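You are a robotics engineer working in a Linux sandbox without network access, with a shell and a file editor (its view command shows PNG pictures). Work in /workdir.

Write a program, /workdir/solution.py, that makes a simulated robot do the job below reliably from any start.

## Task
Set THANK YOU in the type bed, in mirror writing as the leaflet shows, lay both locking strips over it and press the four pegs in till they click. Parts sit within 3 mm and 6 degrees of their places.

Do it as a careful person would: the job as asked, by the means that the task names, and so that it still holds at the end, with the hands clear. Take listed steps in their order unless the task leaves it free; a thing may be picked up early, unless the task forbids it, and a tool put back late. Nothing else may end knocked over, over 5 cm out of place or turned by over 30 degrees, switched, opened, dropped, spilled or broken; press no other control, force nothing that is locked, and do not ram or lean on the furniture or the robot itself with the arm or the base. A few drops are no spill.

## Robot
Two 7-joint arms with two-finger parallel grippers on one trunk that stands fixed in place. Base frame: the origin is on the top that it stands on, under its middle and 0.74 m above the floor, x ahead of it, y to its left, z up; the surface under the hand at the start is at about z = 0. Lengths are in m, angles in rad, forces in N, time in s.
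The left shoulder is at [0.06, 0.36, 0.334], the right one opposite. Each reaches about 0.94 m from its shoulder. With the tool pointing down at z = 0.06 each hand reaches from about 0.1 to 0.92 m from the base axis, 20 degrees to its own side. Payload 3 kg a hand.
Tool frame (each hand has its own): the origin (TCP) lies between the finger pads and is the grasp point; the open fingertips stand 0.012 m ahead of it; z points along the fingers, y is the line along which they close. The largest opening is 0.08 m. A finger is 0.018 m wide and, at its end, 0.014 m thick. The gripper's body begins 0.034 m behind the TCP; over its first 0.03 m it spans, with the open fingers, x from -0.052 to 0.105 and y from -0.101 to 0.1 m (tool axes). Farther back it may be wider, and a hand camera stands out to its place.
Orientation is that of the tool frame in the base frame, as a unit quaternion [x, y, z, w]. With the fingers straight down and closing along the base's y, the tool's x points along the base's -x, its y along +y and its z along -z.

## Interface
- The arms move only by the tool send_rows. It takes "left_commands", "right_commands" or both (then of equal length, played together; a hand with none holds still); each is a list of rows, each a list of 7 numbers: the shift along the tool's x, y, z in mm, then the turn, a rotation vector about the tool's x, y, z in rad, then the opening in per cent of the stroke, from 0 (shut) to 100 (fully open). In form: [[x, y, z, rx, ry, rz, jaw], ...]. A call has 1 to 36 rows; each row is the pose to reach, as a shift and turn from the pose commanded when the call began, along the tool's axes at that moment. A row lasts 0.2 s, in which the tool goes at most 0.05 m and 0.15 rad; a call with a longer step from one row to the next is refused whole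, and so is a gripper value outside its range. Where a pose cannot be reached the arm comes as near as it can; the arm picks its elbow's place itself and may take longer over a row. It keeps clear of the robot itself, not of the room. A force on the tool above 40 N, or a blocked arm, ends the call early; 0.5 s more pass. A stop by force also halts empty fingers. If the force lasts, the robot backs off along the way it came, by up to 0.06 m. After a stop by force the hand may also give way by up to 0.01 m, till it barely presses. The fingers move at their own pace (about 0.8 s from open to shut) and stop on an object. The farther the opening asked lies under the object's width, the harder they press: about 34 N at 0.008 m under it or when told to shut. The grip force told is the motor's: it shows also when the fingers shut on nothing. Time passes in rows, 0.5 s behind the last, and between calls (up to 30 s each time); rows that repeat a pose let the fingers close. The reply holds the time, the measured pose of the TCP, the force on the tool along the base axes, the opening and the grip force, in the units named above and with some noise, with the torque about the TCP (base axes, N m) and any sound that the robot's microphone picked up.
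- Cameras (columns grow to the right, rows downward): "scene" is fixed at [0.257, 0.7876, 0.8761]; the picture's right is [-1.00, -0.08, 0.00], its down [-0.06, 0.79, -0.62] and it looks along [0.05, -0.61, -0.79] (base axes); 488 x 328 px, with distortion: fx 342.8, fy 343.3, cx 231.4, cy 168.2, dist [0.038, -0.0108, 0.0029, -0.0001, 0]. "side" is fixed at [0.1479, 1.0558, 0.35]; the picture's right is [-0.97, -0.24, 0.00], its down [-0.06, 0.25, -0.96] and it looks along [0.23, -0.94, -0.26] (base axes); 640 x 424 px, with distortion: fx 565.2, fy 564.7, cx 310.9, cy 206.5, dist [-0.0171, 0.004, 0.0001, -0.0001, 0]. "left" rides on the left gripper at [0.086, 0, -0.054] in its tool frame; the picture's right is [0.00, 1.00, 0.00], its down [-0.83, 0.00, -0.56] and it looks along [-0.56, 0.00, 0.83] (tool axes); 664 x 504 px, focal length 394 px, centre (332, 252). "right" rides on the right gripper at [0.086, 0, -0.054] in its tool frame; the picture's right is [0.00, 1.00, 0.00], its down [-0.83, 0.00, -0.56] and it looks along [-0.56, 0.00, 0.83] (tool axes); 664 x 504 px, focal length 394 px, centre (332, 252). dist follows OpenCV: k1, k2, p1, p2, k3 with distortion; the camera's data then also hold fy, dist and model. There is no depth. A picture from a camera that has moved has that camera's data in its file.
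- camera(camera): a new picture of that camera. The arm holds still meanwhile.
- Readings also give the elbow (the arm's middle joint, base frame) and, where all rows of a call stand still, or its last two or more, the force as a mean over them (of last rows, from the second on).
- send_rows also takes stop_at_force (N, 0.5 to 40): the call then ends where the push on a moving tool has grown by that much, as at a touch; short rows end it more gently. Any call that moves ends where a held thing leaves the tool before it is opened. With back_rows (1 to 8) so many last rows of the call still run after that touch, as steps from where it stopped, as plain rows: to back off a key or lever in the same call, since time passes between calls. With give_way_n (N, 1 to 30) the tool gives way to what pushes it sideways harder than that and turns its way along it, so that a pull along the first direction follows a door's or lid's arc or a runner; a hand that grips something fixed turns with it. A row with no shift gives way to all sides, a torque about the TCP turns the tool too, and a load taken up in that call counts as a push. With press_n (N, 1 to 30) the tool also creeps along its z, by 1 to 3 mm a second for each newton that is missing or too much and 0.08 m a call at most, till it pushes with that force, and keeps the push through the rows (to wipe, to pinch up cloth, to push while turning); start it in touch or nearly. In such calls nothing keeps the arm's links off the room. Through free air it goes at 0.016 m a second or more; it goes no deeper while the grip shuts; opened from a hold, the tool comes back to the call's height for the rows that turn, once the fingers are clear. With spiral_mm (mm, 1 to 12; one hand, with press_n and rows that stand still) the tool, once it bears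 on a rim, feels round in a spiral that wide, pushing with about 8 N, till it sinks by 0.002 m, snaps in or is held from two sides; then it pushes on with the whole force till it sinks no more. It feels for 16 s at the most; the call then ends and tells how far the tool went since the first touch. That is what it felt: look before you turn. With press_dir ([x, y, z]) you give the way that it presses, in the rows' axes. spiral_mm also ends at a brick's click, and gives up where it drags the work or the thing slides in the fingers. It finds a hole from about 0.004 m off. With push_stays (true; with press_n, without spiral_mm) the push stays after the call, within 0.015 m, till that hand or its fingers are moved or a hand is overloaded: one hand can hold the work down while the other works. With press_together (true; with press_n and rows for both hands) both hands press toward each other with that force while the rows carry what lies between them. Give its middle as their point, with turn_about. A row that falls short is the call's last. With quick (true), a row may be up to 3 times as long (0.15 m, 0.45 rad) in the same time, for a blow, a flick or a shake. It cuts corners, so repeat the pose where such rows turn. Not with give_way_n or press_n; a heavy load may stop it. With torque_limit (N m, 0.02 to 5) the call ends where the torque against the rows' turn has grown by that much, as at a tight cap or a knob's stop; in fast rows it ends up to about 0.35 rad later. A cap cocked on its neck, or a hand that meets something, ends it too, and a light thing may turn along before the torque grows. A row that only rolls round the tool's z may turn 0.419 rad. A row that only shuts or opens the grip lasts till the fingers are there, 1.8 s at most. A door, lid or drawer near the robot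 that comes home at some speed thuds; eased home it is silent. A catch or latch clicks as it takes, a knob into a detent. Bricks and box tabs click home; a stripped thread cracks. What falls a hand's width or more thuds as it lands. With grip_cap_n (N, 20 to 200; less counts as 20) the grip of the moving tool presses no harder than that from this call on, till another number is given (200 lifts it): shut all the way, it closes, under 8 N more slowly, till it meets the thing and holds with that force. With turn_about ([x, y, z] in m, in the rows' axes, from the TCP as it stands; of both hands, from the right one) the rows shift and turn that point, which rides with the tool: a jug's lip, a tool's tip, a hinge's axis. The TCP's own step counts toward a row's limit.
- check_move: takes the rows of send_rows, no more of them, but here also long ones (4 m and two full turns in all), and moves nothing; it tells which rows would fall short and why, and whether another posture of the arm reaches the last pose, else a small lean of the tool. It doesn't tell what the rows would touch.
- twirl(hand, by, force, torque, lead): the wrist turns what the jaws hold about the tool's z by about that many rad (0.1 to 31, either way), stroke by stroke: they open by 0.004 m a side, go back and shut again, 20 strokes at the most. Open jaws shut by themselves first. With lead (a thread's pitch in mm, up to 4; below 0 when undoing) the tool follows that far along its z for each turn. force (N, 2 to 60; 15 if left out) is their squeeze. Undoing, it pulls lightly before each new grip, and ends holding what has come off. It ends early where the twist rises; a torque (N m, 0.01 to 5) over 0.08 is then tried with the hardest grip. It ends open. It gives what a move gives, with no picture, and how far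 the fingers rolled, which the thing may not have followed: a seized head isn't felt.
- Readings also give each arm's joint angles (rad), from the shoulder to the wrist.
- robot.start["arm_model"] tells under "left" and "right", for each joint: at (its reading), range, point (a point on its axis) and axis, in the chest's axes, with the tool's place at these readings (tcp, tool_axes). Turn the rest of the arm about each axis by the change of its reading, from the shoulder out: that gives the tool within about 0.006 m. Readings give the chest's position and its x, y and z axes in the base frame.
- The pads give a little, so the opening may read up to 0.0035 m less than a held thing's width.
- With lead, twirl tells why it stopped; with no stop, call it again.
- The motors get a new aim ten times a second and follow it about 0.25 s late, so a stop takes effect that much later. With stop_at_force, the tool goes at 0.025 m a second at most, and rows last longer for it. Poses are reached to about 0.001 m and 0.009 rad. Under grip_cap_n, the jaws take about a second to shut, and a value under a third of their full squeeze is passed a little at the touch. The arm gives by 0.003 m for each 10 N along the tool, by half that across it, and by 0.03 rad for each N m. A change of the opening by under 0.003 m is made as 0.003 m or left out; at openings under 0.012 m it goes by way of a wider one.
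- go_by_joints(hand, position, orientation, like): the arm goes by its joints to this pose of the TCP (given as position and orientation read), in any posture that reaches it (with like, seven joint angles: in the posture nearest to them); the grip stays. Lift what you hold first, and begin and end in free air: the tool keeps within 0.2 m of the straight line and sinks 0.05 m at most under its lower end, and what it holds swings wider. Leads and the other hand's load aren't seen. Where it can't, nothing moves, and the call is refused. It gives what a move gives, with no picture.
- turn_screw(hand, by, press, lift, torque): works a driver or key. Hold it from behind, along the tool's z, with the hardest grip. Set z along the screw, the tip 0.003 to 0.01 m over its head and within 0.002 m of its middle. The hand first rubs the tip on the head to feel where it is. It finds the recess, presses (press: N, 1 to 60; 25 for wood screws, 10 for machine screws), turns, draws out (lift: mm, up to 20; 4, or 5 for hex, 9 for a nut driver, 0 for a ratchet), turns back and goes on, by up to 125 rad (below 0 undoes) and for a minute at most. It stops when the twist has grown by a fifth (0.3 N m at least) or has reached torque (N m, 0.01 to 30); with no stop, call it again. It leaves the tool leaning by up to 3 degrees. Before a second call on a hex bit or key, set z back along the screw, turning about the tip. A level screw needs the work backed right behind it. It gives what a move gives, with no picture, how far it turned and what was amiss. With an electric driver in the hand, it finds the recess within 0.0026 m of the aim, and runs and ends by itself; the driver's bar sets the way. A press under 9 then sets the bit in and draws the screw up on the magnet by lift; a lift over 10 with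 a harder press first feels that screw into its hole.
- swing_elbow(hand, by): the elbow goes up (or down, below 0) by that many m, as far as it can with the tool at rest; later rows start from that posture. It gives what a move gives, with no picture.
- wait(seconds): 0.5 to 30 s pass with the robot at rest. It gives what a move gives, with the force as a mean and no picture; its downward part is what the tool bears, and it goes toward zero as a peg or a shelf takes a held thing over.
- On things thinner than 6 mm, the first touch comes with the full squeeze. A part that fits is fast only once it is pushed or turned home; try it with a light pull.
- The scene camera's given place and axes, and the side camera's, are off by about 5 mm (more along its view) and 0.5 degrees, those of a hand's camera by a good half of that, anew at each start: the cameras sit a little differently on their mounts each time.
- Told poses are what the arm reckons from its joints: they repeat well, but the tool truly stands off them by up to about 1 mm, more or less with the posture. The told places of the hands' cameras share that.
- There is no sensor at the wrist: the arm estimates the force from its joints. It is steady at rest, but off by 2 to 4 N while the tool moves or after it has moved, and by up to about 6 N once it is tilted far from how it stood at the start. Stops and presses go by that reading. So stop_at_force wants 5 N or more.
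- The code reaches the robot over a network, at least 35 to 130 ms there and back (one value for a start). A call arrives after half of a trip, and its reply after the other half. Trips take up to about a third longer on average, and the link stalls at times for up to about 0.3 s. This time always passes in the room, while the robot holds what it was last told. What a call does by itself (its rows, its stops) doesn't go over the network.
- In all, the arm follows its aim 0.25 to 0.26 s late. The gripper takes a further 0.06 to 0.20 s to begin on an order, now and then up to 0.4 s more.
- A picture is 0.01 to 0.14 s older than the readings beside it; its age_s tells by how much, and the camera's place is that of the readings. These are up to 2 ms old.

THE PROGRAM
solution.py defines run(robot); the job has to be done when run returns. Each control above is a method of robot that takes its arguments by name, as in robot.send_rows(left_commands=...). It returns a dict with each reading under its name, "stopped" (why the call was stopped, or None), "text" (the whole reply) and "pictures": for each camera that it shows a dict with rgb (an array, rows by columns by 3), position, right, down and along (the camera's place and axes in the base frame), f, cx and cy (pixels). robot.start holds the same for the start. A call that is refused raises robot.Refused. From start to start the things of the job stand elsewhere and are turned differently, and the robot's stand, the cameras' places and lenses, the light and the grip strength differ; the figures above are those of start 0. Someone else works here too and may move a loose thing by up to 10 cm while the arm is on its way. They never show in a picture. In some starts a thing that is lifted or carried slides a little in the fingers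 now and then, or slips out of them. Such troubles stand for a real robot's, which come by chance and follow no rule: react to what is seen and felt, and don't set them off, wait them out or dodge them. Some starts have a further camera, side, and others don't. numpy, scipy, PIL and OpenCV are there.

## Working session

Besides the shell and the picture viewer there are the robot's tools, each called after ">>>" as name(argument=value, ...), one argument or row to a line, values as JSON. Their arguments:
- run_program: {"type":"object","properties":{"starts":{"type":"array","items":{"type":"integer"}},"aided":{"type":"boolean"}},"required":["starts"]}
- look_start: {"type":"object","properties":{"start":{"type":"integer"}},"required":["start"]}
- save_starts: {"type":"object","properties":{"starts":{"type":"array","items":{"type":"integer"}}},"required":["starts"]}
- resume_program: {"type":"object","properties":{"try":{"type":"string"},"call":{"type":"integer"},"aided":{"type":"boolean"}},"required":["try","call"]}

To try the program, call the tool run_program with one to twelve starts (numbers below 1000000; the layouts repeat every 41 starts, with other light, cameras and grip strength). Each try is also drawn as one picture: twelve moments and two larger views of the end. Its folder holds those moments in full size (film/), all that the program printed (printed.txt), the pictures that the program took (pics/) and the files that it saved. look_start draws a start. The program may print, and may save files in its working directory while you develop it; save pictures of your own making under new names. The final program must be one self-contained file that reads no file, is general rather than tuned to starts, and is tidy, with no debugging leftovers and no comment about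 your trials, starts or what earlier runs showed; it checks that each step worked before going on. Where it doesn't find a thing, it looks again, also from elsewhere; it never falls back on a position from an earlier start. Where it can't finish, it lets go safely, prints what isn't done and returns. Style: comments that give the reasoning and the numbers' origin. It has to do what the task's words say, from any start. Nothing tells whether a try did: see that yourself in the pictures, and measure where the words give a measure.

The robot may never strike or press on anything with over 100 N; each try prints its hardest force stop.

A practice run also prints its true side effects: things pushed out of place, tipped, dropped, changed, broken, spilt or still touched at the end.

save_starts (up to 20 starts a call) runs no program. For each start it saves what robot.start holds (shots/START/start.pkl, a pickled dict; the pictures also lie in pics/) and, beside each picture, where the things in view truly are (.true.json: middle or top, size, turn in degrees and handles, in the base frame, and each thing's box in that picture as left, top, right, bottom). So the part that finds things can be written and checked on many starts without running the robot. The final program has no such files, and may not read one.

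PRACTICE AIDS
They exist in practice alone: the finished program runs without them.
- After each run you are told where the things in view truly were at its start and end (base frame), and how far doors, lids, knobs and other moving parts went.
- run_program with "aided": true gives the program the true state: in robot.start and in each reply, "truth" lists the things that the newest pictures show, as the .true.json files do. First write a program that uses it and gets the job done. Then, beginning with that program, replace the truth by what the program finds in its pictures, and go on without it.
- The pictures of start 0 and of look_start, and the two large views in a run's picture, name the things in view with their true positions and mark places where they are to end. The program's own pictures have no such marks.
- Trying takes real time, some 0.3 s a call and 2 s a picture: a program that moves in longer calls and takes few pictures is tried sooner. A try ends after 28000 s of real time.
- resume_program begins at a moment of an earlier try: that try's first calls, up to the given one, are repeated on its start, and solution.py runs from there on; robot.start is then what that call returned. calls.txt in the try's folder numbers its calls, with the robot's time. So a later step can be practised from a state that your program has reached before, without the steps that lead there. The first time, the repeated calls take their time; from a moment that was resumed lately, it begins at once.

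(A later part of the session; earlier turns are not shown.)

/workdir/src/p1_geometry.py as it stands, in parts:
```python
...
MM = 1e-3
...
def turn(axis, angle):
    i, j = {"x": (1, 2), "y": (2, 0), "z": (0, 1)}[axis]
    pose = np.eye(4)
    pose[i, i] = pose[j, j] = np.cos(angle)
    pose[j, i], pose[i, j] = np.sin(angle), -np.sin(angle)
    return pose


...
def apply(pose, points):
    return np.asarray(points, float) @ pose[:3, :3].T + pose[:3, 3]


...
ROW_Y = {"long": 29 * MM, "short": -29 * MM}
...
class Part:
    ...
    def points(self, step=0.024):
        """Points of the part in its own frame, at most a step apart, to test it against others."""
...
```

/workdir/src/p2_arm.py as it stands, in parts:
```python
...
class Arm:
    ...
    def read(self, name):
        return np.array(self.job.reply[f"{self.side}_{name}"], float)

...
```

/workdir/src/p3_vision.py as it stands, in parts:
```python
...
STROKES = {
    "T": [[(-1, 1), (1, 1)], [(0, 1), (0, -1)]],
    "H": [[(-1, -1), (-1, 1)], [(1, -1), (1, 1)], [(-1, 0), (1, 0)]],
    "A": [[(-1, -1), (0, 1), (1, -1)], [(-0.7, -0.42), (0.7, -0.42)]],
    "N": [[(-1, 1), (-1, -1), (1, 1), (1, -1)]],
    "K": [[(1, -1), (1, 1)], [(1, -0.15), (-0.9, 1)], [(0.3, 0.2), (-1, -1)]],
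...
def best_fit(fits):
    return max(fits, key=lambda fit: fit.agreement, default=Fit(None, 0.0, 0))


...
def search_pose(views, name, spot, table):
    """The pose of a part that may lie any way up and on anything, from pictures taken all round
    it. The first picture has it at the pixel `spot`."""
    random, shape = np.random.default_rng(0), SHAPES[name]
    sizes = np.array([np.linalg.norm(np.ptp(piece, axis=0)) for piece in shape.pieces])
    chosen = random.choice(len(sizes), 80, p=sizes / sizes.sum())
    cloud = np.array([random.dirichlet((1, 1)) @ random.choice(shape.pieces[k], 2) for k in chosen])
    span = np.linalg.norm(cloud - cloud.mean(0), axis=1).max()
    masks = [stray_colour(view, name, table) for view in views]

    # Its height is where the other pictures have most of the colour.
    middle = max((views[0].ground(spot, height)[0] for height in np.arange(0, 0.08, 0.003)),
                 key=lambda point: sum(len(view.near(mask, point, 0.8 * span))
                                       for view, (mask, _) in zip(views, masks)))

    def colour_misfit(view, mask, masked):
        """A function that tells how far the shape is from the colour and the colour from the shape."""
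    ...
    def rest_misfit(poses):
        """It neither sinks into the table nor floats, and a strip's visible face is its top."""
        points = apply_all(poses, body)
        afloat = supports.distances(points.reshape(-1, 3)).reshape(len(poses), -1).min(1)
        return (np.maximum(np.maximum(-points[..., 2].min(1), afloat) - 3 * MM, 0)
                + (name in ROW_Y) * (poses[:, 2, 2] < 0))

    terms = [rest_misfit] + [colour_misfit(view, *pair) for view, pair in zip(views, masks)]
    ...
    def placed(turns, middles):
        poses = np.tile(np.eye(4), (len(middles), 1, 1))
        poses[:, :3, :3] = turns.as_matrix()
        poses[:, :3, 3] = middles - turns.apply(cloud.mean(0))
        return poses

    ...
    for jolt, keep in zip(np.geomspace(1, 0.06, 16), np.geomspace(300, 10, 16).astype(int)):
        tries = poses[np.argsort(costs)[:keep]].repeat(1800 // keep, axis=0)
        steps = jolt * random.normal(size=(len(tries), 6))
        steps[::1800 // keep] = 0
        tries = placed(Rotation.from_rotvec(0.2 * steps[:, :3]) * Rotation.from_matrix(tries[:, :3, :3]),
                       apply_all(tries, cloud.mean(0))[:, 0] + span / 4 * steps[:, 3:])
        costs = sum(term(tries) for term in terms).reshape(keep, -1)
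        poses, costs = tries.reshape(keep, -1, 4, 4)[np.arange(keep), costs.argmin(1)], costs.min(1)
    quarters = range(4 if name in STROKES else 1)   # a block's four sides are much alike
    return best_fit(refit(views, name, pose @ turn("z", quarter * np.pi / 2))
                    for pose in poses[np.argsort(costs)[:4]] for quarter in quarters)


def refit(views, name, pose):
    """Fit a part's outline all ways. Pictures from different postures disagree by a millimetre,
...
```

```bash
cd /workdir; cat src/p5_job.py
```

```text
# ---------------------------------------------------------------- the job

# The three steps of the task, each a list of parts and their places in the bed.
STEPS = [[(letter, LETTER_PLACE[letter]) for letter in "THANKYOU"], list(STRIP_PLACE.items()),
         [("peg", place) for place in PEG_PLACES]]
# The tool's pose in a frame at the camera that looks along its -z. The aim lies a little above the
# picture's middle, away from the fingers, which are then 27 degrees off it toward -x.
AIMING = (turn("z", -np.pi / 2) @ turn("x", np.pi) @ inverse(CAMERA_IN_TOOL @ turn("x", 0.12)))
ALL_ROUND = np.arange(8) * np.pi / 4


def about(bearing):
    return [bearing, bearing + 0.45, bearing - 0.45]


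class Job:
    def __init__(self, robot):
        self.robot, self.reply, self.clicks = robot, robot.start, 0
        self.arms = [Arm(self, side) for side in SIDES]
        self.table = Table(stand_solids([arm.model.shoulder for arm in self.arms]))

    def call(self, control, **arguments):
        try:
            self.reply = getattr(self.robot, control)(**arguments)
        except self.robot.Refused as refusal:
            raise Refusal(f"the robot refused a move: {refusal}") from refusal
        self.clicks += any(sound in str(self.reply.get("heard")) for sound in ("snap", "click"))
        return self.reply

    # -- looking

    def first_look(self, arm, point):
        """The hand goes up and toward its own shoulder, which is safe in an unknown room,
        and turns its camera on a point of the table."""
        bearing, _, twist = arm.model.polar(arm.pose)
        above = arm.model.from_polar(bearing, 0.34, 0.42, twist)
        x, y = point - above[:2, 3]
        slant = np.arctan2(np.hypot(x, y) + 0.07, 0.5)   # the camera is 0.07 back and 0.5 up
        for pose in (above, tool_pose(above[:3, 3], np.arctan2(y, x), LOOK_DOWN - slant - 0.1)):
            for joints in arm.model.postures(pose):
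                arm.swing(joints)
        return arm.look()

    def look_at(self, point, distance, tilts=(0, 20, 35, 50), bearings=ALL_ROUND, arms=None):
        """A picture with this point near its middle, or None. The line from the point to the
        camera is off the vertical by the first of the tilts (degrees) that gives a free view,
        toward any of the bearings."""
        tall, obstacles = Obstacles(self.table.tall_solids()), self.arms[0].travel_obstacles()
        setbacks = []
        for tilt in tilts:
            eyes = [shift(*point) @ turn("z", bearing) @ turn("y", tilt * DEG) @ shift(z=distance)
                    for bearing in (bearings if tilt else bearings[:1])]
            choices = [(arm, eye @ turn("z", spin) @ AIMING, np.linspace(point, eye[:3, 3], 12))
                       for eye in eyes if tall.let_see(eye[:3, 3], np.add(point, (0, 0, 0.01)))
                       for spin in ALL_ROUND for arm in arms or self.arms]
            for arm, tool, sight in sorted(choices, key=lambda each: each[0].strain(each[1])):
                if (setbacks.count(arm) < 3 and obstacles.gap(moved_spheres(tool, arm.hand())) > 0.015
                        and not arm.has_failed(tool) and arm.posture(obstacles, tool) is not None):
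                    with suppress(Setback):
                        arm.travel(tool, keep_free=as_spheres(sight, 0.05))
                        return arm.look()
                    setbacks.append(arm)
        return None

    def scan(self, spots, distance, *side):
        """Pictures that between them show all of these spots that can be seen. Each is aimed at
        the thickest crowd of spots that are left."""
        while len(spots):
            gaps = cdist(spots, spots)
            aim = (gaps < 0.45 * distance).sum(1).argmax()
            done = gaps[aim] < 0.06
            if view := self.look_at(spots[aim], distance, *side):
                done |= view.shows(spots, self.table)
                yield view
            spots = spots[~done]

    def find_work_place(self):
        """Find the bed and the leaflet, and calibrate both cameras. Returns the pictures."""
        views = []
        for point in ((0.4, 0.05), (0.35, 0.25), (0.35, -0.2), (0.2, 0.05), (0.55, 0.05)):
            with suppress(Setback):
                views += [self.first_look(arm, point) for arm in self.arms]
                bed = best_fit(find_bed(view) for view in views)
                if bed.agreement > 0.6:
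                    self.table.bed = bed.pose
                    self.table.leaflet = find_leaflet(views, bed.pose).pose
                    return views + [view for arm in self.arms for view in self.calibrate(arm, views)]
        raise Setback("the type bed was not found")

    def calibrate(self, arm, views):
        """Look at the bed from above, and from both ends of the rows as the hand will work there."""
        middle, along = self.table.bed[:3, 3] + [0, 0, BED_TOP], heading(self.table.bed)
        close = [self.look_at(middle, 0.3, arms=[arm])]
        close += [self.look_at(middle, 0.19, (27, 12), about(end), [arm]) for end in (along, along + np.pi)]
        close = [view for view in close if view]
        bed = fit_mount(arm, close + [view for view in views if view.arm is arm], self.table.bed)
        if bed.agreement < 0.65:
            arm.mount = np.eye(4)
            raise Setback(f"the {arm.side} camera could not be calibrated")
        arm.bed = self.table.bed = bed.pose
        return close

    def note(self, view, but=None):
        """Bring the list of parts up to date from a picture; parts named `but` are left out."""
        parts = self.table.parts
        for name, pose, _, distance in sight_parts(view, self.table):
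            if name == but:
                continue
            # A block's shaded side can look like brass.
            if name == "peg" and any(part.kind == "block" and part.off(pose) < 0.028 for part in parts):
                continue
            part = self.table.known(name, pose)
            if part is None:
                parts.append(Part(name, pose, distance))
            elif (not part.placed and all(arm.held is not part for arm in self.arms)
                  and (distance < part.seen_from + 0.02 or part.off(pose) > 8 * MM)):
                part.pose = min(alike(part, pose), key=lambda each: apart(each, part.pose)[1])
                part.seen_from = distance
        return view

    def survey(self, views=()):
        """Look over all of the table that the parts are laid out on."""
        table, views = self.table, list(views)
        spots = table.spots(apply(table.bed, (0, 0.04, 0)), (0.48, 0.3))
        for view in views:
            spots = spots[~view.shows(spots, table)]
        views += self.scan(spots, 0.36)
        table.leaflet = fit(views, [LEAFLET_SHAPE], table.leaflet, reach=8 * MM).pose
        table.rack = next((rack for rack in (find_rack(views[::-1]), table.rack)
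                           if rack is not None), None)
        table.parts = [part for part in table.parts if part.placed]
        for view in views:
            self.note(view)

    def search(self, name, around=None):
        """Look for a part that has fallen or was moved, round its last place or else everywhere.
        A toppled block shows its letter to one side only, so the look from above is followed by
        slanting ones. Returns the part or None."""
        if around is None:
            spots, distance = self.table.spots(self.table.bed[:3, 3], (0.64, 0.4)), 0.36
        else:
            spots, distance = self.table.spots(around, (0.1, 0.1)), 0.3
        sides = [()] + [((35, 20), about(bearing)) for bearing in (0, 2.1, -2.1)]
        tried = []
        for view in (view for side in sides for view in self.scan(spots, distance, *side)):
            for spot in stray_spots(self.note(view, but=name), name, self.table)[:3]:
                rough = view.ground(spot, 0.02)[0]
                if any(np.linalg.norm(rough - earlier) < 0.025 for earlier in tried):
                    continue
                tried.append(rough)
                pose = self.examine(name, view, spot)
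                if pose is not None and not self.table.known(name, pose):
                    self.table.parts.append(Part(name, pose, 0.2))
                    return self.table.parts[-1]
        return None

    def examine(self, name, view, spot):
        """The pose of the part that a picture seems to show at this pixel, or None."""
        point, views, plain = view.ground(spot, 0.02)[0], [], []
        sides = [()] + [((42, 28), about(bearing)) for bearing in ALL_ROUND[1::2]]
        closer = (self.look_at(point, 0.2, *side) for side in sides)
        for each in filter(None, itertools.chain([view], closer)):
            views.append(each)
            ray = (each.pose[:3, 3] - point) / each.distance(point)
            for seen in sight_parts(each, self.table):
                if seen.name == name and np.linalg.norm(seen.pose[:3, 3] - point) < 0.04:
                    # Two looks 20 degrees apart agree on its place only if it is on the table.
                    if any(ray @ other < 0.94 and apart(pose, seen.pose)[0] < 4 * MM
                           for other, pose in plain):
                        return seen.pose
                    plain.append((ray, seen.pose))
            # What neither of two closer looks shows was something on the floor or a sheen.
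            if len(views) == 3 and sum(len(look.near(stray_colour(look, name, self.table)[0], point, 0.04))
                                       for look in views[1:]) < 8:
                return None
        found = search_pose(views, name, spot, self.table)
        # Among other things, a block's plain outline fits by chance for up to a half.
        least = 0.58 if name in STROKES else 0.5
        return found.pose if len(views) > 2 and found.agreement > least else None

    def shows_set(self, view, name, place):
        """Whether the picture shows such a part at this place in the bed. One that stands 3 mm
        too high is seen about as far to the side."""
        home = self.measure_bed(view.arm, view) @ place
        if name == "peg":   # its wall mirrors the strip, but its top is plainly brass
            ring = view.project(apply(home, disc(6 * MM, [PEG_HALF])))
            brass = colour(view.sample(view.rgb, ring[None]), "brass")[0] > 0.3
            return (brass & view.clear(ring)).mean() > 0.8
        covering = [corners_of(box) for part in self.table.parts
                    if part.placed and part.kind == "block" and name in ROW_Y
                    for box in part.solids(pad=MM)[1:]]
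        found = fit([view], [SHAPES[name]], home, (0.005, 0.005, 0, 0, 0, 0.05), 2.5 * MM,
                    covering=view.fingers + covering)
        return found.agreement > 0.55 and apart(found.pose, home)[0] < 2.5 * MM

    def inspect(self, steps):
        """Look at the bed, from several sides if need be, and strike off what is not there."""
        doubtful = [step for step in steps if self.table.part_at(*step)]
        middle = self.table.bed[:3, 3] + [0, 0, 0.04]
        for side in [()] + [((20,), about(bearing)) for bearing in ALL_ROUND[::2]]:
            if view := doubtful and self.look_at(middle, 0.26, *side):
                doubtful = [step for step in doubtful if not self.shows_set(view, *step)]
        for step in doubtful:
            self.table.parts.remove(self.table.part_at(*step))

    # -- taking and giving

    def approach(self, part, place):
        """Bring a hand over the part and measure it from there. Returns the arm and the grasp."""
        for _ in range(25):
            arm, grasp = Planner(self, part, place).picking()
            planned = part.pose @ grasp.tool
            try:
                arm.travel(hover(planned), planned)
            except Setback:
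                continue
            arm.set_jaw(grasp.opening)
            self.measure(arm.look(), part)
            tool = part.pose @ grasp.tool
            distance, angle = apart(planned, tool)
            if distance < 0.01 and angle < 0.25:
                if (Planner(self, part, place).fits(arm, tool, grasp.opening, barely=True)
                        and arm.allows([hover(tool), tool])):
                    return arm, grasp
                arm.failed.append(tool)
        raise Unreachable(f"no hand gets to {part}")

    def pick(self, part, place):
        """Take the part up; returns the arm that holds it."""
        arm, grasp = self.approach(part, place)
        tool = part.pose @ grasp.tool
        arm.move(hover(tool))
        stopped = arm.move(hover(tool, MM), stop_at_force=10)
        if not stopped:
            arm.settle(tool)
        if stopped or not arm.grip(part, grasp, inverse(arm.pose) @ part.pose):
            arm.move(hover(tool))
            arm.failed.append(tool)
            if not part.on_table():
                raise Lost(part, tool[:3, 3], "was missed")
            raise Setback(f"the {arm.side} hand missed {part}")
        arm.move(hover(arm.pose), step=0.02)
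        return arm

    def measure(self, view, part):
        """Find a part again from close by."""
        expected = part.pose
        # A fallen part has just been measured from all sides, which is better than from one.
        self.note(view, but=None if part.on_table() else part.name)
        if part.pose is expected and part.on_table():
            found = fit([view], [SHAPES[part.name]], expected, reach=4 * MM)
            if found.agreement < 0.5:
                raise Lost(part, expected[:3, 3], "is no longer where it was")
            part.pose, part.seen_from = found.pose, view.distance(expected[:3, 3])

    def hand_over(self, giver, place):
        """The other hand takes the part's free end, which turns it by a right angle.
        Returns the arm that holds it afterwards."""
        taker, part = giver.other, giver.held
        giving, grasp = Planner(self, part, place).meeting(giver)
        giver.travel(giving)
        pose, views = giver.pose @ giver.in_hand, []
        taker.travel(pose @ grasp.tool @ shift(z=-0.065), pose @ grasp.tool, make_room=False)
        taker.set_jaw(grasp.opening + 4 * MM)
        shapes = PEG_HEAD if part.kind == "peg" else [SHAPES[part.name]]
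        for back in (0.03, 0.0):
            views.append(taker.look())
            found = fit(views, shapes, pose, (0.003,) * 3 + (0.05, 0.05, 0.001), 4 * MM, axes=pose)
            if found.agreement > 0.5:
                pose = found.pose
            stopped = taker.move(pose @ grasp.tool @ shift(z=-back), stop_at_force=10)
        if stopped or not taker.grip(part, grasp, inverse(taker.pose) @ pose):
            taker.move(taker.pose @ shift(z=-0.065))   # it has swivelled in the giver's pads
            return giver
        giver.release()
        giver.move(giver.pose @ shift(z=-0.07))
        return taker

    def put_down(self, arm, place):
        """Lay the held part on the table, where it can be taken anew."""
        part = arm.held
        rest = Planner(self, part, place).resting(arm)
        tool = rest @ inverse(arm.in_hand)
        arm.travel(shift(z=0.052) @ tool, tool)
        view = self.note(arm.look())
        if Planner(self, part, place).clearance(rest) < 8 * MM:
            raise Setback(f"the spot for {part} is not free after all")
        faces_camera = arm.in_hand[:3, 2] @ CAMERA_IN_TOOL[:3, 3] > 0.03
        if arm.grasp.hold != "skew" and part.kind != "peg" and faces_camera:
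            self.measure_held(arm, view, over_bed=False)
        tool = rest @ inverse(arm.in_hand)
        arm.move(shift(z=6 * MM) @ tool, stop_at_force=8)
        arm.move(shift(z=-0.5 * MM) @ tool, step=1.5 * MM, stop_at_force=6)
        part.pose, part.seen_from = rest, np.inf
        arm.release()
        arm.move(hover(arm.pose))
        if not part.on_table():
            raise Lost(part, rest[:3, 3], "may have rolled over")

    # -- setting

    def measure_held(self, arm, view, over_bed=True):
        """The pads fix a part across the jaws; it can still slide and swivel between them.
        The camera looks in between the pads, so nothing covers it. Returns whether it was made out."""
        part = arm.held
        shapes = WHOLE_PEG if part.kind == "peg" else [SHAPES[part.name]]
        if part.kind == "block" and over_bed:   # wood stands out against the bed, not the table
            shapes.append(BLOCK_WOOD)
        spread = (4 * MM, 0.7 * MM, 3 * MM, 0.01, 0.12, 0.01)

        def best(slides):
            return best_fit(fit([view], shapes, view.tool @ slid @ arm.in_hand, spread, 3 * MM,
                                view.tool, covering=[]) for slid in slides)

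        found = best([np.eye(4), shift(z=4 * MM), shift(-3 * MM)])
        if found.agreement < 0.75:
            # One of many starts may fit by chance, so a far fit has to be clearly better.
            far = best(shift(x * MM, 0, z * MM) @ turn("y", swivel) for x in (-6, 0, 6)
                       for z in (-5, 0, 5) for swivel in (-0.5, -0.25, 0, 0.25, 0.5))
            if far.agreement > max(0.7, found.agreement + 0.12) and far.seen > 0.7 * found.seen:
                found = far
        if found.agreement > 0.55:
            arm.in_hand = inverse(view.tool) @ found.pose
        return found.agreement > 0.55

    def measure_bed(self, arm, view):
        """The bed as this picture has it: the arm's own error cancels out against it."""
        covering = [corners_of(box) for part in self.table.parts
                    if part.placed or part is arm.held
                    for box in part.solids(view.tool @ arm.in_hand if part is arm.held else None)]
        found = fit([view], BED_SHAPES, arm.bed, (MM, MM, 0, 0, 0, 0.003), 2.5 * MM,
                    covering=view.fingers + covering)
        return found.pose if found.agreement > 0.6 and found.seen > 60 else arm.bed

    def set_part(self, arm, place):
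        """Lower the held part into its place and let go. Returns whether it went in."""
        part, bed, clicks = arm.held, arm.bed, self.clicks
        # How far above its place a part first meets something: the pocket's rim, the tops of
        # the letters, the strip's top.
        depth = {"block": POCKET_DEPTH, "strip": BLOCK_TOP - FOOT[2], "peg": PEG_HALF}[part.kind]
        high = LETTER_TOP + 0.014 - apply(place, part.points())[:, 2].min()

        def tool(lift):
            return bed @ shift(z=lift) @ place @ inverse(arm.in_hand)

        def height():
            return arm.pose[2, 3] - tool(0)[2, 3]

        def sits_well(view):
            """A part that has slid too far to be made out is better taken anew, once."""
            return self.measure_held(arm, view) or part.troubles > 0

        def feed_in():
            nonlocal bed
            for _ in range(3):
                stopped = arm.move(tool(depth + 3.5 * MM), stop_at_force=8)
                if stopped and height() > depth + 6 * MM or not sits_well(view := arm.look()):
                    return False
                bed = self.measure_bed(arm, view)
                arm.settle(tool(depth + 3 * MM))
                if part.kind != "peg":
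                    arm.move(tool(-0.5 * MM), step=1.5 * MM, stop_at_force=7)
                # The play is 0.5 mm a side, less than the aim is good for: feel for the way in.
                if height() > 2 * MM:
                    arm.send([arm.pose] * 5, press_n=28 if part.kind == "peg" else 10, spiral_mm=4,
                             press_dir=(-arm.pose[2, :3]).tolist())
                # A peg that has not clicked yet stands higher, but is held by its hole.
                if height() < (6 * MM if part.kind == "peg" else 4 * MM):
                    return True
            return False

        arm.travel(tool(high), tool(0))
        if not (sits_well(arm.look()) and feed_in()):
            part.troubles += 1
            arm.move(tool(high))
            return False
        part.pose, part.placed = self.table.bed @ place, True
        arm.release(arm.grasp.width + 7 * MM)
        arm.move(shift(z=0.04) @ arm.pose, step=0.02)
        if part.kind == "peg":
            part.placed = self.clicks > clicks or self.press(arm, bed @ place)
        else:
            part.placed = self.shows_set(arm.look(), part.name, place)
        if not part.placed:
            raise Lost(part, part.pose[:3, 3], "did not stay in its place")
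        return True

    def press(self, arm, home):
        """A stiff peg slides in the pads before it clicks. If it stands in its hole, push on its
        head with the shut fingers. Returns whether it clicked."""
        clicks, view = self.clicks, arm.look()
        found = best_fit(fit([view], PEG_HEAD, home @ shift(z=up * MM), (2 * MM,) * 3 + (0.05, 0.05, 0))
                         for up in (0, 3, 6))
        if found.agreement < 0.55 or np.linalg.norm(found.pose[:2, 3] - home[:2, 3]) > 4 * MM:
            return False
        touch = home @ shift(z=PEG_HALF + FINGER_TIP - HOLDS["peg"]["top"][0]) @ arm.grasp.tool
        arm.set_jaw(0.0)
        # The stop comes some 5 N late. The arm gives by 3 to 4.5 mm for each 10 N, so it aims deep.
        for force in (22, 32, 35):
            if self.clicks == clicks:
                arm.move(shift(z=9 * MM) @ touch)
                arm.move(shift(z=-0.5 * MM * force) @ touch, step=1.5 * MM, stop_at_force=force)
        arm.move(shift(z=0.05) @ touch)
        return self.clicks > clicks

    def bring(self, name, place):
        """Take one part from wherever it lies to its place."""
        table, part, lost_at, reason = self.table, None, None, None
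        for arm in self.arms:
            arm.failed = []
        for _ in range(12):
            try:
                arm = next((arm for arm in self.arms if arm.held), None)
                if arm is None:
                    if lost_at is not None:
                        part, lost_at = self.search(name, lost_at), None
                    loose = [each for each in table.parts if each.name == name and not each.placed]
                    if part not in loose:
                        # A peg that has fallen on the bed goes first, as it may be in the way.
                        loose.sort(key=lambda each: (each.troubles, each.on_table(), each.seen_from))
                        part = loose[0] if loose else self.search(name)
                    if part is None:
                        reason = "it is nowhere to be seen"
                        break
                    arm = self.pick(part, place)
                planner = Planner(self, arm.held, place)
                handed = arm.grasp.hold in OPPOSITE and planner.leads_on(arm, arm.grasp)
                if handed:
                    arm = self.hand_over(arm, place)
                turned = planner.setting(arm, arm.grasp)
                # A block that was toppled is first stood on the table, to read its letter's way up.
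                if turned is not None and not (handed and name in STROKES):
                    if self.set_part(arm, turned):
                        return
                    reason = "it did not go in"
                    if name == "peg":   # another one may have fallen on the hole
                        lost_at = (table.bed @ place)[:3, 3]
                self.put_down(arm, place)
            except Lost as lost:
                table.parts.remove(lost.part)
                lost_at, reason = lost.place, lost
            except Unreachable as setback:
                part.troubles += 1
                reason = setback
                break
            except Setback as setback:
                reason = setback
        self.empty_hands(place)
        raise Setback(f"{Part(name, None)} is not in its place: {reason}")

    def empty_hands(self, place):
        """Lay down what is still held: in a free spot, or else right under the hand."""
        for arm in self.arms:
            if arm.held:
                with suppress(Setback):
                    self.put_down(arm, place)
            if arm.held:
                with suppress(Setback):
                    above = arm.pose
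                    arm.move(shift(z=0.014 - above[2, 3]) @ above, step=5 * MM, stop_at_force=6)
                    arm.release()
                    arm.move(above)

    def do_step(self, steps):
        """What cannot be done at once is tried again after the rest, from a fresh look."""
        for attempt in range(3):
            reasons = []
            if attempt:
                self.survey()
            for name, place in steps:
                if not self.table.part_at(name, place):
                    try:
                        self.bring(name, place)
                    except Setback as setback:
                        reasons.append(str(setback))
            self.inspect(steps)
            if all(self.table.part_at(*step) for step in steps):
                return
        raise Setback("; ".join(reasons) or "a part does not stay in its place")

    def do(self):
        try:
            self.survey(self.find_work_place())
            for steps in STEPS:
                self.do_step(steps)
            print("Done: THANK YOU is set, both strips lie over it and all four pegs clicked.")
        except Setback as setback:
            missing = [str(Part(name, None)) for steps in STEPS for name, place in steps
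                       if not self.table.part_at(name, place)]
            print(f"Not done ({setback}). Still to be set: {', '.join(missing)}.")
        for arm in self.arms:
            if self.table.leaflet is not None:
                with suppress(Setback):
                    arm.park()


def run(robot):
    Job(robot).do()
```

```bash
cd /workdir; cat dev/t_search2.py; cat dev/t_search.py; cat dev/tail_drop.py; cat dev/tail_log.py; cat dev/tail_save.py; cat dev/build.py; ls -la /tmp/cases.pkl
```

```text
exec(open('dev/t_search.py').read().split("if __name__")[0])
C=load('/tmp/cases.pkl'); mode=sys.argv[1]; ims=[]
if mode=='blocks': sel=[c for c in C if c[2]<0.05 and c[1] in STROKES]
elif mode=='others': sel=[c for c in C if c[2]<0.05 and c[1] not in STROKES]
else: sel=[c for c in C if c[2]>=0.05][int(sys.argv[2])::int(sys.argv[3])]
for f,name,d,pt in sel:
    ks,name,spot,*rest=load(f); run=f.rsplit('/',1)[0]; vs,T=setup(run,ks,*rest); t0=time.time()
    r=search_pose(vs,name,spot,T); dt=time.time()-t0; t=truth(vs,name,pt)
    c=apply(r.pose,(0,0,0.0185*(name in STROKES)))
    print(f[5:-4].replace('search',''),name,len(ks),f'{r.agreement:.2f} {r.seen}',(c*1000).round(),'tilt',round(np.degrees(np.arccos(r.pose[2,2]))),'up_y',r.pose[2,1].round(1),f'{dt:.1f}s',t and mode!='false' and ((c-t['centre'])*1000).round(),t and t.get('tilt'),flush=True)
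    sh=[Shape('any',BLOCK_WOOD.pieces),SHAPES[name]] if name in STROKES else [SHAPES[name]]
    if mode!='false' or r.agreement>0.5: ims+=[crop(v,[(sh[:1+(apply(inverse(r.pose),v.pose[:3,3])[2]>0.04)],r.pose)],c,0.04,160,f'{v.number} {name} {r.agreement:.2f}') for v in vs[1:5]]
if ims: sheet(ims,8,'pics/m.png')
exec(open('dev/lib.py').read())
def cases():
    for f in sorted(glob.glob('runs/0[2-9]*/search*.pkl'),key=lambda f:(f.split('/')[1],int(f.split('search')[1].split('_')[0]))):
        ks,name,spot,bed,leaf,parts=load(f); yield f,f.rsplit('/',1)[0],ks,name,spot,bed,leaf,parts
def setup(run,ks,bed,leaf,parts):
    vs=saved(run,ks); T=vs[0].arm.job.table; T.bed,T.leaflet=bed,leaf; T.parts=[Part(n,p) for n,p in parts]; return vs,T
def truth(vs,name,pt):
    ts=[t for v in vs for t in v.P['truth'] or [] if short(t['name'])==name]
    return min(ts,key=lambda t:np.linalg.norm(np.array(t['centre'])-pt)) if ts else None
if __name__=='__main__':
    out=[]
    for f,run,ks,name,spot,*rest in cases():
        if len(ks)<3: continue
        vs,T=setup(run,ks[:2],*rest); pt=vs[0].ground(spot,0.02)[0]; t=truth(vs,name,pt)
        d=np.linalg.norm(np.array(t['centre'])[:2]-pt[:2]) if t else (9 if vs[0].P['truth'] else -1)
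        out.append((f,name,d,pt))
    pickle.dump(out,open('/tmp/cases.pkl','wb'))
    print(len(out)); 
    for f,n,d,pt in out:
        if d<0.05: print(f[5:],n,round(d,3),pt[:2])
_set_part = Job.set_part
_dropped = []
_P = {"block": 0.3, "strip": 0.5, "peg": 0.8}
def set_part(self, arm, place):
    if not hasattr(self, 'rnd'): self.rnd = np.random.default_rng(int(self.robot.start['left_position'][0] * 1e5) + 1)
    part = arm.held; key = tuple(place[:2, 3].round(3)) + (part.kind,)
    if key not in _dropped:
        _dropped.append(key)
        if self.rnd.random() < _P[part.kind]:
            high = LETTER_TOP + 0.018 - apply(place, part.points())[:, 2].min()
            xy = self.rnd.uniform(-1, 1, 2) * ([0.09, 0.05] if part.kind != 'peg' else [0.08, 0.025]) * (0.4 if part.kind == 'strip' else 1)
            pose = flat(*xy, self.rnd.uniform(-0.7, 0.7), high) @ shift(*-place[:2, 3]) @ place
            tool = arm.bed @ pose @ inverse(arm.in_hand) @ turn('y', self.rnd.uniform(-0.4, 0.4) * (part.kind != 'strip'))
            arm.travel(tool)
            L('INJECT', part.name, xy * 1000)
            arm.held = None; arm.set_jaw(arm.width + 0.012); arm.move(shift(z=0.04) @ arm.pose); arm.set_jaw(0.0)
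            raise Lost(part, arm.pose[:3, 3] + [*self.rnd.uniform(-0.04, 0.04, 2), 0], 'DROPPED')
    return _set_part(self, arm, place)
Job.set_part = set_part
import functools, traceback
np.set_printoptions(precision=1, suppress=True, linewidth=200)
_log = open('log.txt', 'w', buffering=1); _jlog = open('joints.txt', 'w', buffering=1); _depth = [0]; _calls = [0]; _J = [None]
def _fmt(a):
    if isinstance(a, np.ndarray) and a.shape == (4, 4):
        return f"<{a[:3, 3] * 1000} {np.degrees(Rotation.from_matrix(a[:3, :3]).as_euler('ZXY'))}>"
    if isinstance(a, Part): return f"{a.name}{_fmt(a.pose)}"
    if isinstance(a, Arm): return a.side
    if isinstance(a, View): return f"view{a.number}"
    if isinstance(a, Fit): return f"Fit({_fmt(a.pose)} {a.agreement:.2f} {a.seen})"
    if isinstance(a, Grasp): return f"Grasp({a.hold} w{a.width * 1000:.0f} {_fmt(a.tool)})"
    if isinstance(a, list) and a and isinstance(a[0], tuple): return f'[{len(a)} steps]'
    if isinstance(a, (list, tuple)): return '(' + ', '.join(_fmt(x) for x in a[:5]) + ')'
    if isinstance(a, np.ndarray) and a.size > 6: return 'array'
    if isinstance(a, float): return f"{a:.4g}"
    if isinstance(a, (Job, Planner)): return ''
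    return str(a)
def L(*a): print('  ' * _depth[0] + ' '.join(map(_fmt, a)), file=_log)
def _snap(job):
    T = job.table; P = T.parts
    pickle.dump(dict(parts=[(p.name, p.pose, p.seen_from, p.placed) for p in P], bed=T.bed, leaflet=T.leaflet, rack=T.rack,
        arms=[(a.mount, a.bed, P.index(a.held) if a.held else None, a.grasp and tuple(a.grasp), a.in_hand, a.opening) for a in job.arms]), open(f'state{_calls[0]}.pkl', 'wb'))
def _restore(job, S):
    T = job.table; T.bed, T.leaflet, T.rack = S['bed'], S['leaflet'], S['rack']
    for n, pose, d, pl in S['parts']: T.parts.append(Part(n, pose, d)); T.parts[-1].placed = pl
    for a, (a.mount, a.bed, h, g, a.in_hand, a.opening) in zip(job.arms, S['arms']):
        a.held = None if h is None else T.parts[h]; a.grasp = g and Grasp(*g)
def _trace(cls, name):
    f = getattr(cls, name)
    @functools.wraps(f)
    def g(*a, **k):
        if cls is Job and name in ('bring', 'search', 'pick', 'set_part', 'hand_over', 'put_down', 'inspect'): _snap(a[0])
        L(f'#{_calls[0]}', name, *a); _depth[0] += 1; TAG[0] = name; t = time.time()
        try:
            r = f(*a, **k)
            if r is not None: L('->', r, f'{time.time() - t:.1f}s' if cls is Planner else '')
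            return r
        except BaseException as e:
            L('!!', type(e).__name__, e); raise
        finally: _depth[0] -= 1
    setattr(cls, name, g)
for _n in [n for n in vars(Job) if not n.startswith('_') and n not in ('call', 'note', 'look_at', 'do', 'first_look', 'measure_bed', 'measure_held', 'do_step', 'approach', 'scan')]: _trace(Job, _n)
for _n in ('picking', 'resting', 'meeting'): _trace(Planner, _n)
for _n in ('park', 'grip'): _trace(Arm, _n)
_fit = fit
def fit(views, shapes, pose, *a, **k):
    r = _fit(views, shapes, pose, *a, **k)
    if sys._getframe(1).f_code.co_name in vars(Job):
        L('fit', views, shapes[0].colour, 'moved', (r.pose[:3, 3] - pose[:3, 3]) * 1000, np.degrees(to_twist(inverse(pose) @ r.pose)[3:]), f'{r.agreement:.2f}', r.seen)
    return r
_best_fit = best_fit
def best_fit(fits):
    r = _best_fit(fits); who = sys._getframe(1).f_code.co_name
    if who in ('best', 'press') and r.pose is not None: L('   best', who, r)
    return r
_mh = Job.measure_held
def _measure_held(self, arm, view, **k):
    r = _mh(self, arm, view, **k); L('   in hand', view, 'ok' if r else 'UNSEEN', 'off grasp', to_twist(arm.in_hand @ arm.grasp.tool) * [1e3, 1e3, 1e3, 57.3, 57.3, 57.3]); return r
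Job.measure_held = _measure_held
_sp = search_pose
def search_pose(views, name, spot, table):
    t = time.time(); r = _sp(views, name, spot, table); L('search_pose', [v.number for v in views][:5], name, spot, r if r.pose is not None else None, f'{time.time() - t:.1f}s')
    pickle.dump(([v.number for v in views], name, spot, table.bed, table.leaflet, [(p.name, p.pose) for p in table.parts]), open(f'search{views[0].number}_{views[-1].number}.pkl', 'wb')); return r
_T0 = time.time()
class _Spy:
    def __init__(s, r): s._r = r; s._last = r.start
    def __getattr__(s, n):
        v = getattr(s._r, n)
        if n in ('start', 'Refused'): return v
        def g(**k):
            _calls[0] += 1
            if time.time() - _T0 > 2400: raise SystemError('real time is up')
            before = s._last; cpu = time.process_time() - s.__dict__.get('_cpu', 0)
            if cpu > 8: L(f'#{_calls[0]} CPU {cpu:.0f}')
            try: r = v(**k)
            except s._r.Refused as e:
                L(f'#{_calls[0]} REFUSED', n, str(e)[:200]); raise
            finally: s._cpu = time.process_time()
            if 'time_s' in r and 'left_position' in r: s._last = r
            if n == 'go_by_joints':
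                h = k['hand']; dq = abs(np.array(k['like']) - before[h + '_joint angles']).max(); d = np.linalg.norm(np.array(k['position']) - before[h + '_position'])
                took = r['time_s'] - before['time_s']; qerr = abs(np.array(k['like']) - r[h + '_joint angles']).max()
                print(_calls[0], h, f'dq {dq:.2f} d {d:.2f} took {took - cpu:.1f} qerr {qerr:.2f}', np.array(k['like']).round(2).tolist(), file=_jlog)
                if not r['stopped'] and qerr < 0.15: return r
                L('ODD joints', f'{qerr:.2f}', r['stopped'])
            side = 'left' if 'left_commands' in k or k.get('hand') == 'left' else 'right'
            opts = {a: b for a, b in k.items() if a in ('press_n', 'spiral_mm', 'stop_at_force')}
            odd = {a[-11:]: b for a, b in r.items() if any(w in a for w in ('sound', 'heard', 'first touch', 'microphone'))}
            if n == 'check_move':
                if 'every row is in reach' not in r['text']: L(f'#{_calls[0]} check', side, len(k[side + '_commands']), r['text'].split('(')[-1][:80].replace('\n', ' '))
            elif n != 'camera' and (opts or r['stopped'] or odd or n != 'send_rows'):
                L(f'#{_calls[0]} t{r["time_s"]}', n, side, opts, np.array(r[side + '_position']) * 1000, 'F', np.array(r[side + '_contact_force']), f"w{r[side + '_grip_width'] * 1000:.1f}", odd or '', (r['stopped'] or '').split('hand): ')[-1][:60])
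            return r
        return g
_run = run
_MODEL = None
def run(robot):
    if 'arm_model' not in robot.start: robot.start['arm_model'] = pickle.loads(_MODEL)
    try: _run(_Spy(robot))
    except Exception: traceback.print_exc(file=_log); traceback.print_exc(limit=-2)
    L('END calls', _calls[0])
import pickle, time, sys
_look = Arm.look
_count = [0]
TAG = ['']
def look(self):
    r = self.job.robot.camera(camera=self.side)
    P = dict(r["pictures"][self.side]); P['read'] = {k: v for k, v in self.job.reply.items() if k not in ('pictures', 'truth', 'text', 'arm_model')}
    P['truth'] = r.get('truth'); P['cam'] = self.side; P['tag'] = TAG[0]; P['mount'] = self.mount.copy()
    P['held'] = self.held and (self.held.name, self.in_hand); P['bed'] = self.bed
    self.job.truth = r.get('truth')
    _count[0] += 1
    pickle.dump(P, open('v%03d.pkl' % _count[0], 'wb'))
    v = View(r["pictures"][self.side], self); v.number = _count[0]
    return v
Arm.look = look
import sys,glob
# build.py [tail ...]
src=''.join(open(f).read() for f in sorted(glob.glob('/workdir/src/p*.py')))
for t in sys.argv[1:]: src+='\n\n'+open(t).read()
open('/workdir/solution.py','w').write(src)
-rw-r--r-- 1 agent agent 22771 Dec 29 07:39 /tmp/cases.pkl
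```

```bash
cd /workdir; python - <<'E'
p='src/p3_vision.py'; s=open(p).read()
s=s.replace('''        """It neither sinks into the table nor floats, and a strip's visible face is its top."""
''','''        """It neither sinks into the table nor floats."""
''')
s=s.replace('''        return (np.maximum(np.maximum(-points[..., 2].min(1), afloat) - 3 * MM, 0)
                + (name in ROW_Y) * (poses[:, 2, 2] < 0))
''','''        return np.maximum(np.maximum(-points[..., 2].min(1), afloat) - 3 * MM, 0)
''')
s=s.replace('''        poses[:, :3, 3] = middles - turns.apply(cloud.mean(0))
''','''        if name in ROW_Y:   # a strip's faces are alike, so the upper one counts as its top
            poses[poses[:, 2, 2] < 0, :3, 1:3] *= -1
        poses[:, :3, 3] = middles - poses[:, :3, :3] @ cloud.mean(0)
''')
open(p,'w').write(s)
E
python dev/build.py dev/tail_save.py dev/tail_log.py; head -30 dev/lib.py; OMP_NUM_THREADS=1 python dev/t_search2.py others
```

```text
import glob,pickle,sys,json,time
exec(compile(''.join(open(f).read() for f in sorted(glob.glob('/workdir/src/p*.py'))),'SRC','exec'))
np.set_printoptions(precision=3,suppress=True,linewidth=170)
def load(f): return pickle.load(open(f,'rb'))
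class R0:
    def __init__(s,start): s.start=load(f'/workdir/shots/{start%41}/start.pkl')
def views_of(run,start,job=None,sel=None):
    job=job or Job(R0(start)); out=[]
    for f in sorted(glob.glob(run+'/v*.pkl')):
        if sel and int(f[-7:-4]) not in sel: continue
        P=load(f); job.reply=P['read']; v=View(P,job.arms[P['cam']=='right']); v.P=P; v.f=f; out.append(v)
    return job,out
def draw(view,items,scale=1):
    im=cv2.resize(np.ascontiguousarray(view.P['rgb'][...,::-1]),None,fx=scale,fy=scale,interpolation=cv2.INTER_CUBIC)
    h=cv2.resize(view.hidden.astype(np.uint8),None,fx=scale,fy=scale,interpolation=0)
    cv2.drawContours(im,cv2.findContours(h,cv2.RETR_LIST,cv2.CHAIN_APPROX_NONE)[0],-1,(255,255,0),1)
    for shapes,pose,label in items:
        loc=inverse(view.pose)@pose
        for sh in shapes:
            p,n=outline(view,sh.pieces,loc)
            for u in (view.pixels(apply(loc,p))+0.5)*scale-0.5: cv2.circle(im,tuple(np.round(np.clip(u,-1e4,1e4)).astype(int)),0 if scale<2 else 1,(255,0,0),-1)
        u=np.clip((view.project(pose[:3,3])*scale),-1e4,1e4).astype(int)
        if label: cv2.putText(im,label,(u[0]+10,u[1]+22),0,0.45,(255,0,0),1)
    return im
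def sheet(ims,cols,out='pics/m.png'):
    h=max(i.shape[0] for i in ims); w=max(i.shape[1] for i in ims)
    ims=[np.pad(i,((0,h-i.shape[0]),(0,w-i.shape[1]),(0,0))) for i in ims]
    while len(ims)%cols: ims.append(ims[0]*0)
    cv2.imwrite('/workdir/'+out,np.vstack([np.hstack(ims[k:k+cols]) for k in range(0,len(ims),cols)]))
def short(n): return n[7].upper() if 'block' in n else n.split()[0] if 'strip' in n else 'peg' if 'peg' in n else n
020_start19/170_175 peg 6 0.71 266 [389.  76.  12.] tilt 2 up_y 0.0 3.7s None None
020_start19/177_182 peg 6 0.73 268 [389.  76.  12.] tilt 3 up_y 0.0 3.3s None None
020_start19/184_189 peg 6 0.74 264 [389.  76.  12.] tilt 1 up_y 0.0 3.2s None None
022_start19/90_95 peg 6 0.17 329 [492. 370.   5.] tilt 59 up_y 0.8 3.2s None None
022_start19/96_101 peg 6 0.65 345 [307. 192.  41.] tilt 75 up_y -0.9 3.9s None None
022_start19/106_111 peg 6 0.61 335 [308. 191.  40.] tilt 79 up_y 0.7 4.1s None None
024_start7/95_100 peg 6 0.64 328 [310.  48.  31.] tilt 86 up_y 0.8 4.6s None None
024_start7/151_156 peg 6 0.66 324 [309.  48.  31.] tilt 88 up_y 0.8 4.7s None None
024_start7/173_178 peg 6 0.64 321 [309.  48.  30.] tilt 87 up_y 0.9 4.8s None None
026_start39/544_549 long 6 0.53 2056 [308. 225.  46.] tilt 10 up_y -0.2 8.0s [ 3.  2. -7.] 0
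026_start39/562_567 peg 6 0.77 285 [309. 222.  35.] tilt 179 up_y -0.0 4.9s [ 1. -0.  1.] 180
026_start39/580_585 peg 6 0.68 345 [313. 154.  36.] tilt 115 up_y 0.8 4.6s [ 1. -0.  2.] 116
026_start39/602_607 peg 6 0.59 313 [311. 180.  31.] tilt 62 up_y 0.6 4.8s [1. 0. 1.] 65
```

View /workdir/pics/m.png

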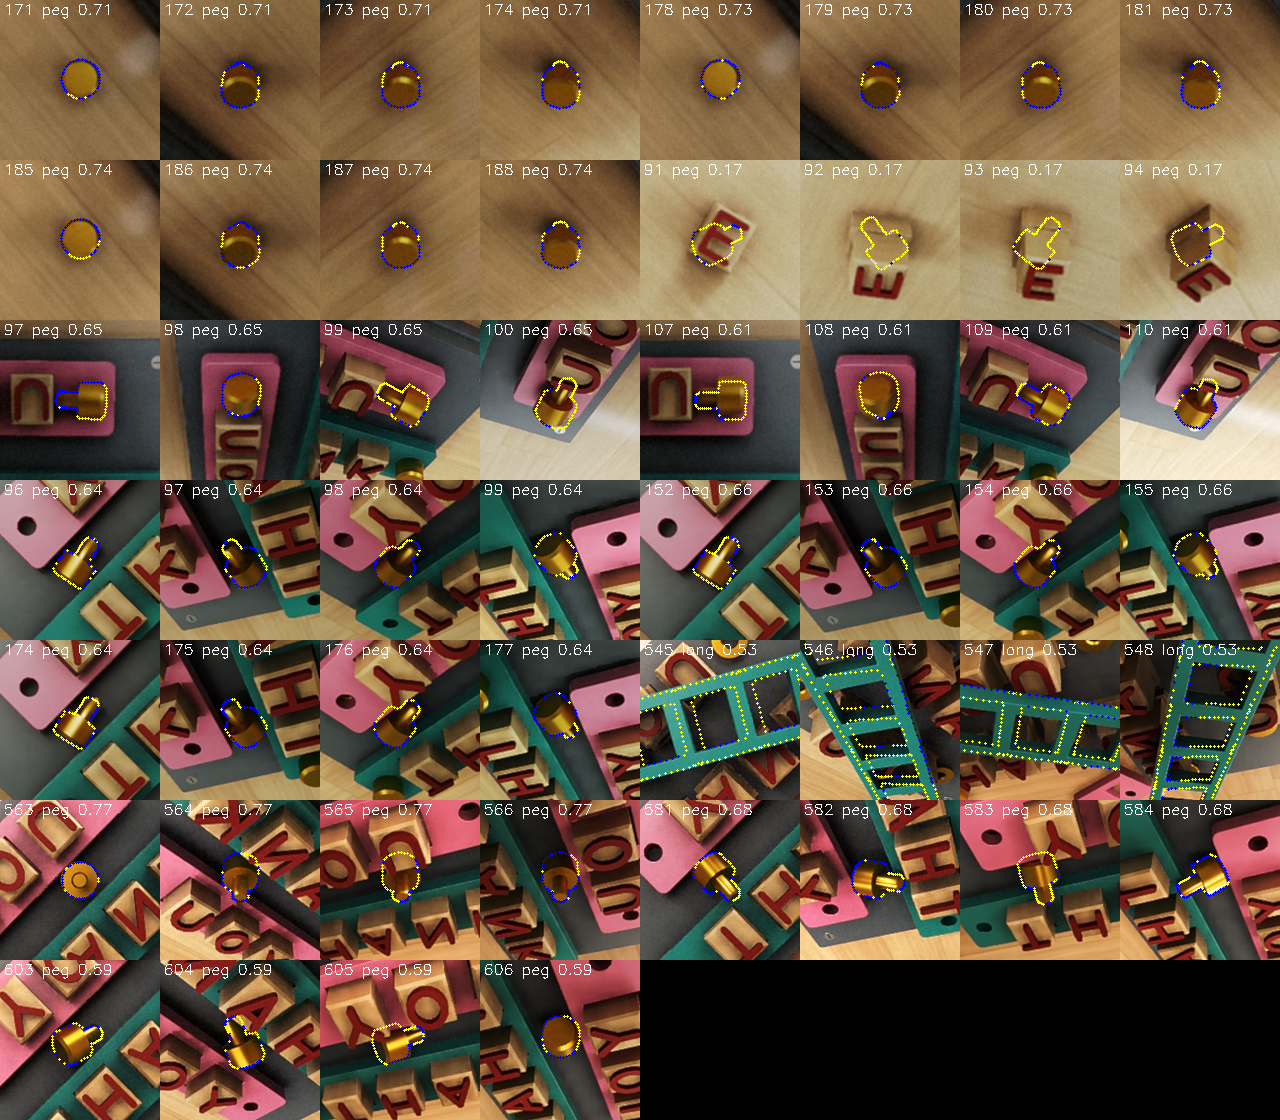

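```bash
cd /workdir; python - <<'E'
p='src/p3_vision.py'; s=open(p).read()
s=s.replace('''    span = np.linalg.norm(cloud - cloud.mean(0), axis=1).max()
''','''    if name in ROW_Y:   # its shape is the top face alone, but the walls have the colour too
        cloud[:, 2] *= random.random(len(cloud))
    span = np.linalg.norm(cloud - cloud.mean(0), axis=1).max()
''')
s=s.replace('''    quarters = range(4 if name in STROKES else 1)   # a block's four sides are much alike
    return best_fit(refit(views, name, pose @ turn("z", quarter * np.pi / 2))
                    for pose in poses[np.argsort(costs)[:4]] for quarter in quarters)
''','''    # A block's four sides are much alike, and a narrow strip's colour tells little of its roll.
    changes = ([turn("z", quarter * np.pi / 2) for quarter in range(4)] if name in STROKES
               else [turn("x", roll) for roll in (-0.2, 0, 0.2)] if name in ROW_Y else [np.eye(4)])
    found = best_fit(refit(views, name, pose @ change)
                     for pose in poses[np.argsort(costs)[:4]] for change in changes)
    return best_fit([found, refit(views, name, found.pose)])
''')
open(p,'w').write(s)
E
OMP_NUM_THREADS=1 python dev/t_search2.py others | tail -5; OMP_NUM_THREADS=1 python dev/t_search2.py blocks
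```

```text
024_start7/173_178 peg 6 0.64 321 [309.  48.  30.] tilt 87 up_y 0.9 4.7s None None
026_start39/544_549 long 6 0.89 2070 [306. 223.  49.] tilt 0 up_y 0.0 8.7s [ 1.  0. -4.] 0
026_start39/562_567 peg 6 0.79 285 [309. 222.  36.] tilt 178 up_y -0.0 4.6s [ 1. -0.  2.] 180
026_start39/580_585 peg 6 0.69 345 [313. 154.  35.] tilt 114 up_y 0.9 4.4s [1. 0. 1.] 116
026_start39/602_607 peg 6 0.59 313 [311. 180.  31.] tilt 62 up_y 0.6 4.7s [1. 0. 1.] 65
020_start1/36_41 K 6 0.37 285 [349. 229.  20.] tilt 156 up_y 0.1 6.5s None None
024_start7/36_41 N 6 0.76 310 [119.  40.  12.] tilt 99 up_y 0.0 7.0s None None
026_start10/33_38 A 6 0.71 313 [151. 157.  12.] tilt 97 up_y -0.0 7.4s [0. 1. 1.] 96
026_start10/63_68 Y 6 0.75 305 [405. 183.  22.] tilt 98 up_y 1.0 7.2s [ 1. -0.  1.] 97
026_start10/77_82 Y 6 0.71 314 [347. 220.  14.] tilt 96 up_y -1.0 8.4s [ 0. -0.  1.] 96
026_start10/100_104 U 5 0.75 258 [153. 205.  11.] tilt 95 up_y 0.1 6.4s [ 1. -1.  0.] 96
026_start10/150_154 U 5 0.77 210 [153. 206.  11.] tilt 96 up_y -0.1 6.6s [ 1. -0. -0.] 96
026_start10/311_315 U 5 0.76 226 [153. 205.  11.] tilt 96 up_y -0.1 6.3s [ 1. -1.  0.] 96
026_start10/370_374 U 5 0.70 256 [138. 190.  11.] tilt 95 up_y -0.0 6.1s [ 0.  0. -0.] 96
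026_start10/468_472 U 5 0.72 230 [137. 190.  11.] tilt 98 up_y 0.0 6.5s [-1. -0. -0.] 96
026_start10/642_646 U 5 0.72 256 [138. 190.  11.] tilt 97 up_y 0.0 6.5s [-0. -0.  0.] 96
026_start10/737_741 U 5 0.71 255 [138. 190.  11.] tilt 96 up_y 0.1 6.4s [-0. -0.  0.] 96
026_start39/37_47 N 6 0.87 296 [285. 167.  33.] tilt 125 up_y 0.1 8.3s [ 1. -0.  2.] 124
026_start39/120_125 N 6 0.89 299 [285. 167.  33.] tilt 124 up_y 0.1 8.1s [ 1. -0.  2.] 124
026_start39/127_132 N 6 0.87 295 [286. 167.  33.] tilt 121 up_y -0.1 7.6s [ 1. -0.  1.] 121
026_start39/528_533 Y 6 0.68 312 [337.  21.  14.] tilt 97 up_y -1.0 7.6s [-1. -0.  1.] 96
```

```bash
cd /workdir; python dev/build.py dev/tail_save.py dev/tail_log.py dev/tail_drop.py; cp -r src dev/src_v027; df -h /workdir | tail -1; du -sh runs
```

```text
/dev/vda        252G  5.6G   76G   7% /
3.9G	runs
```

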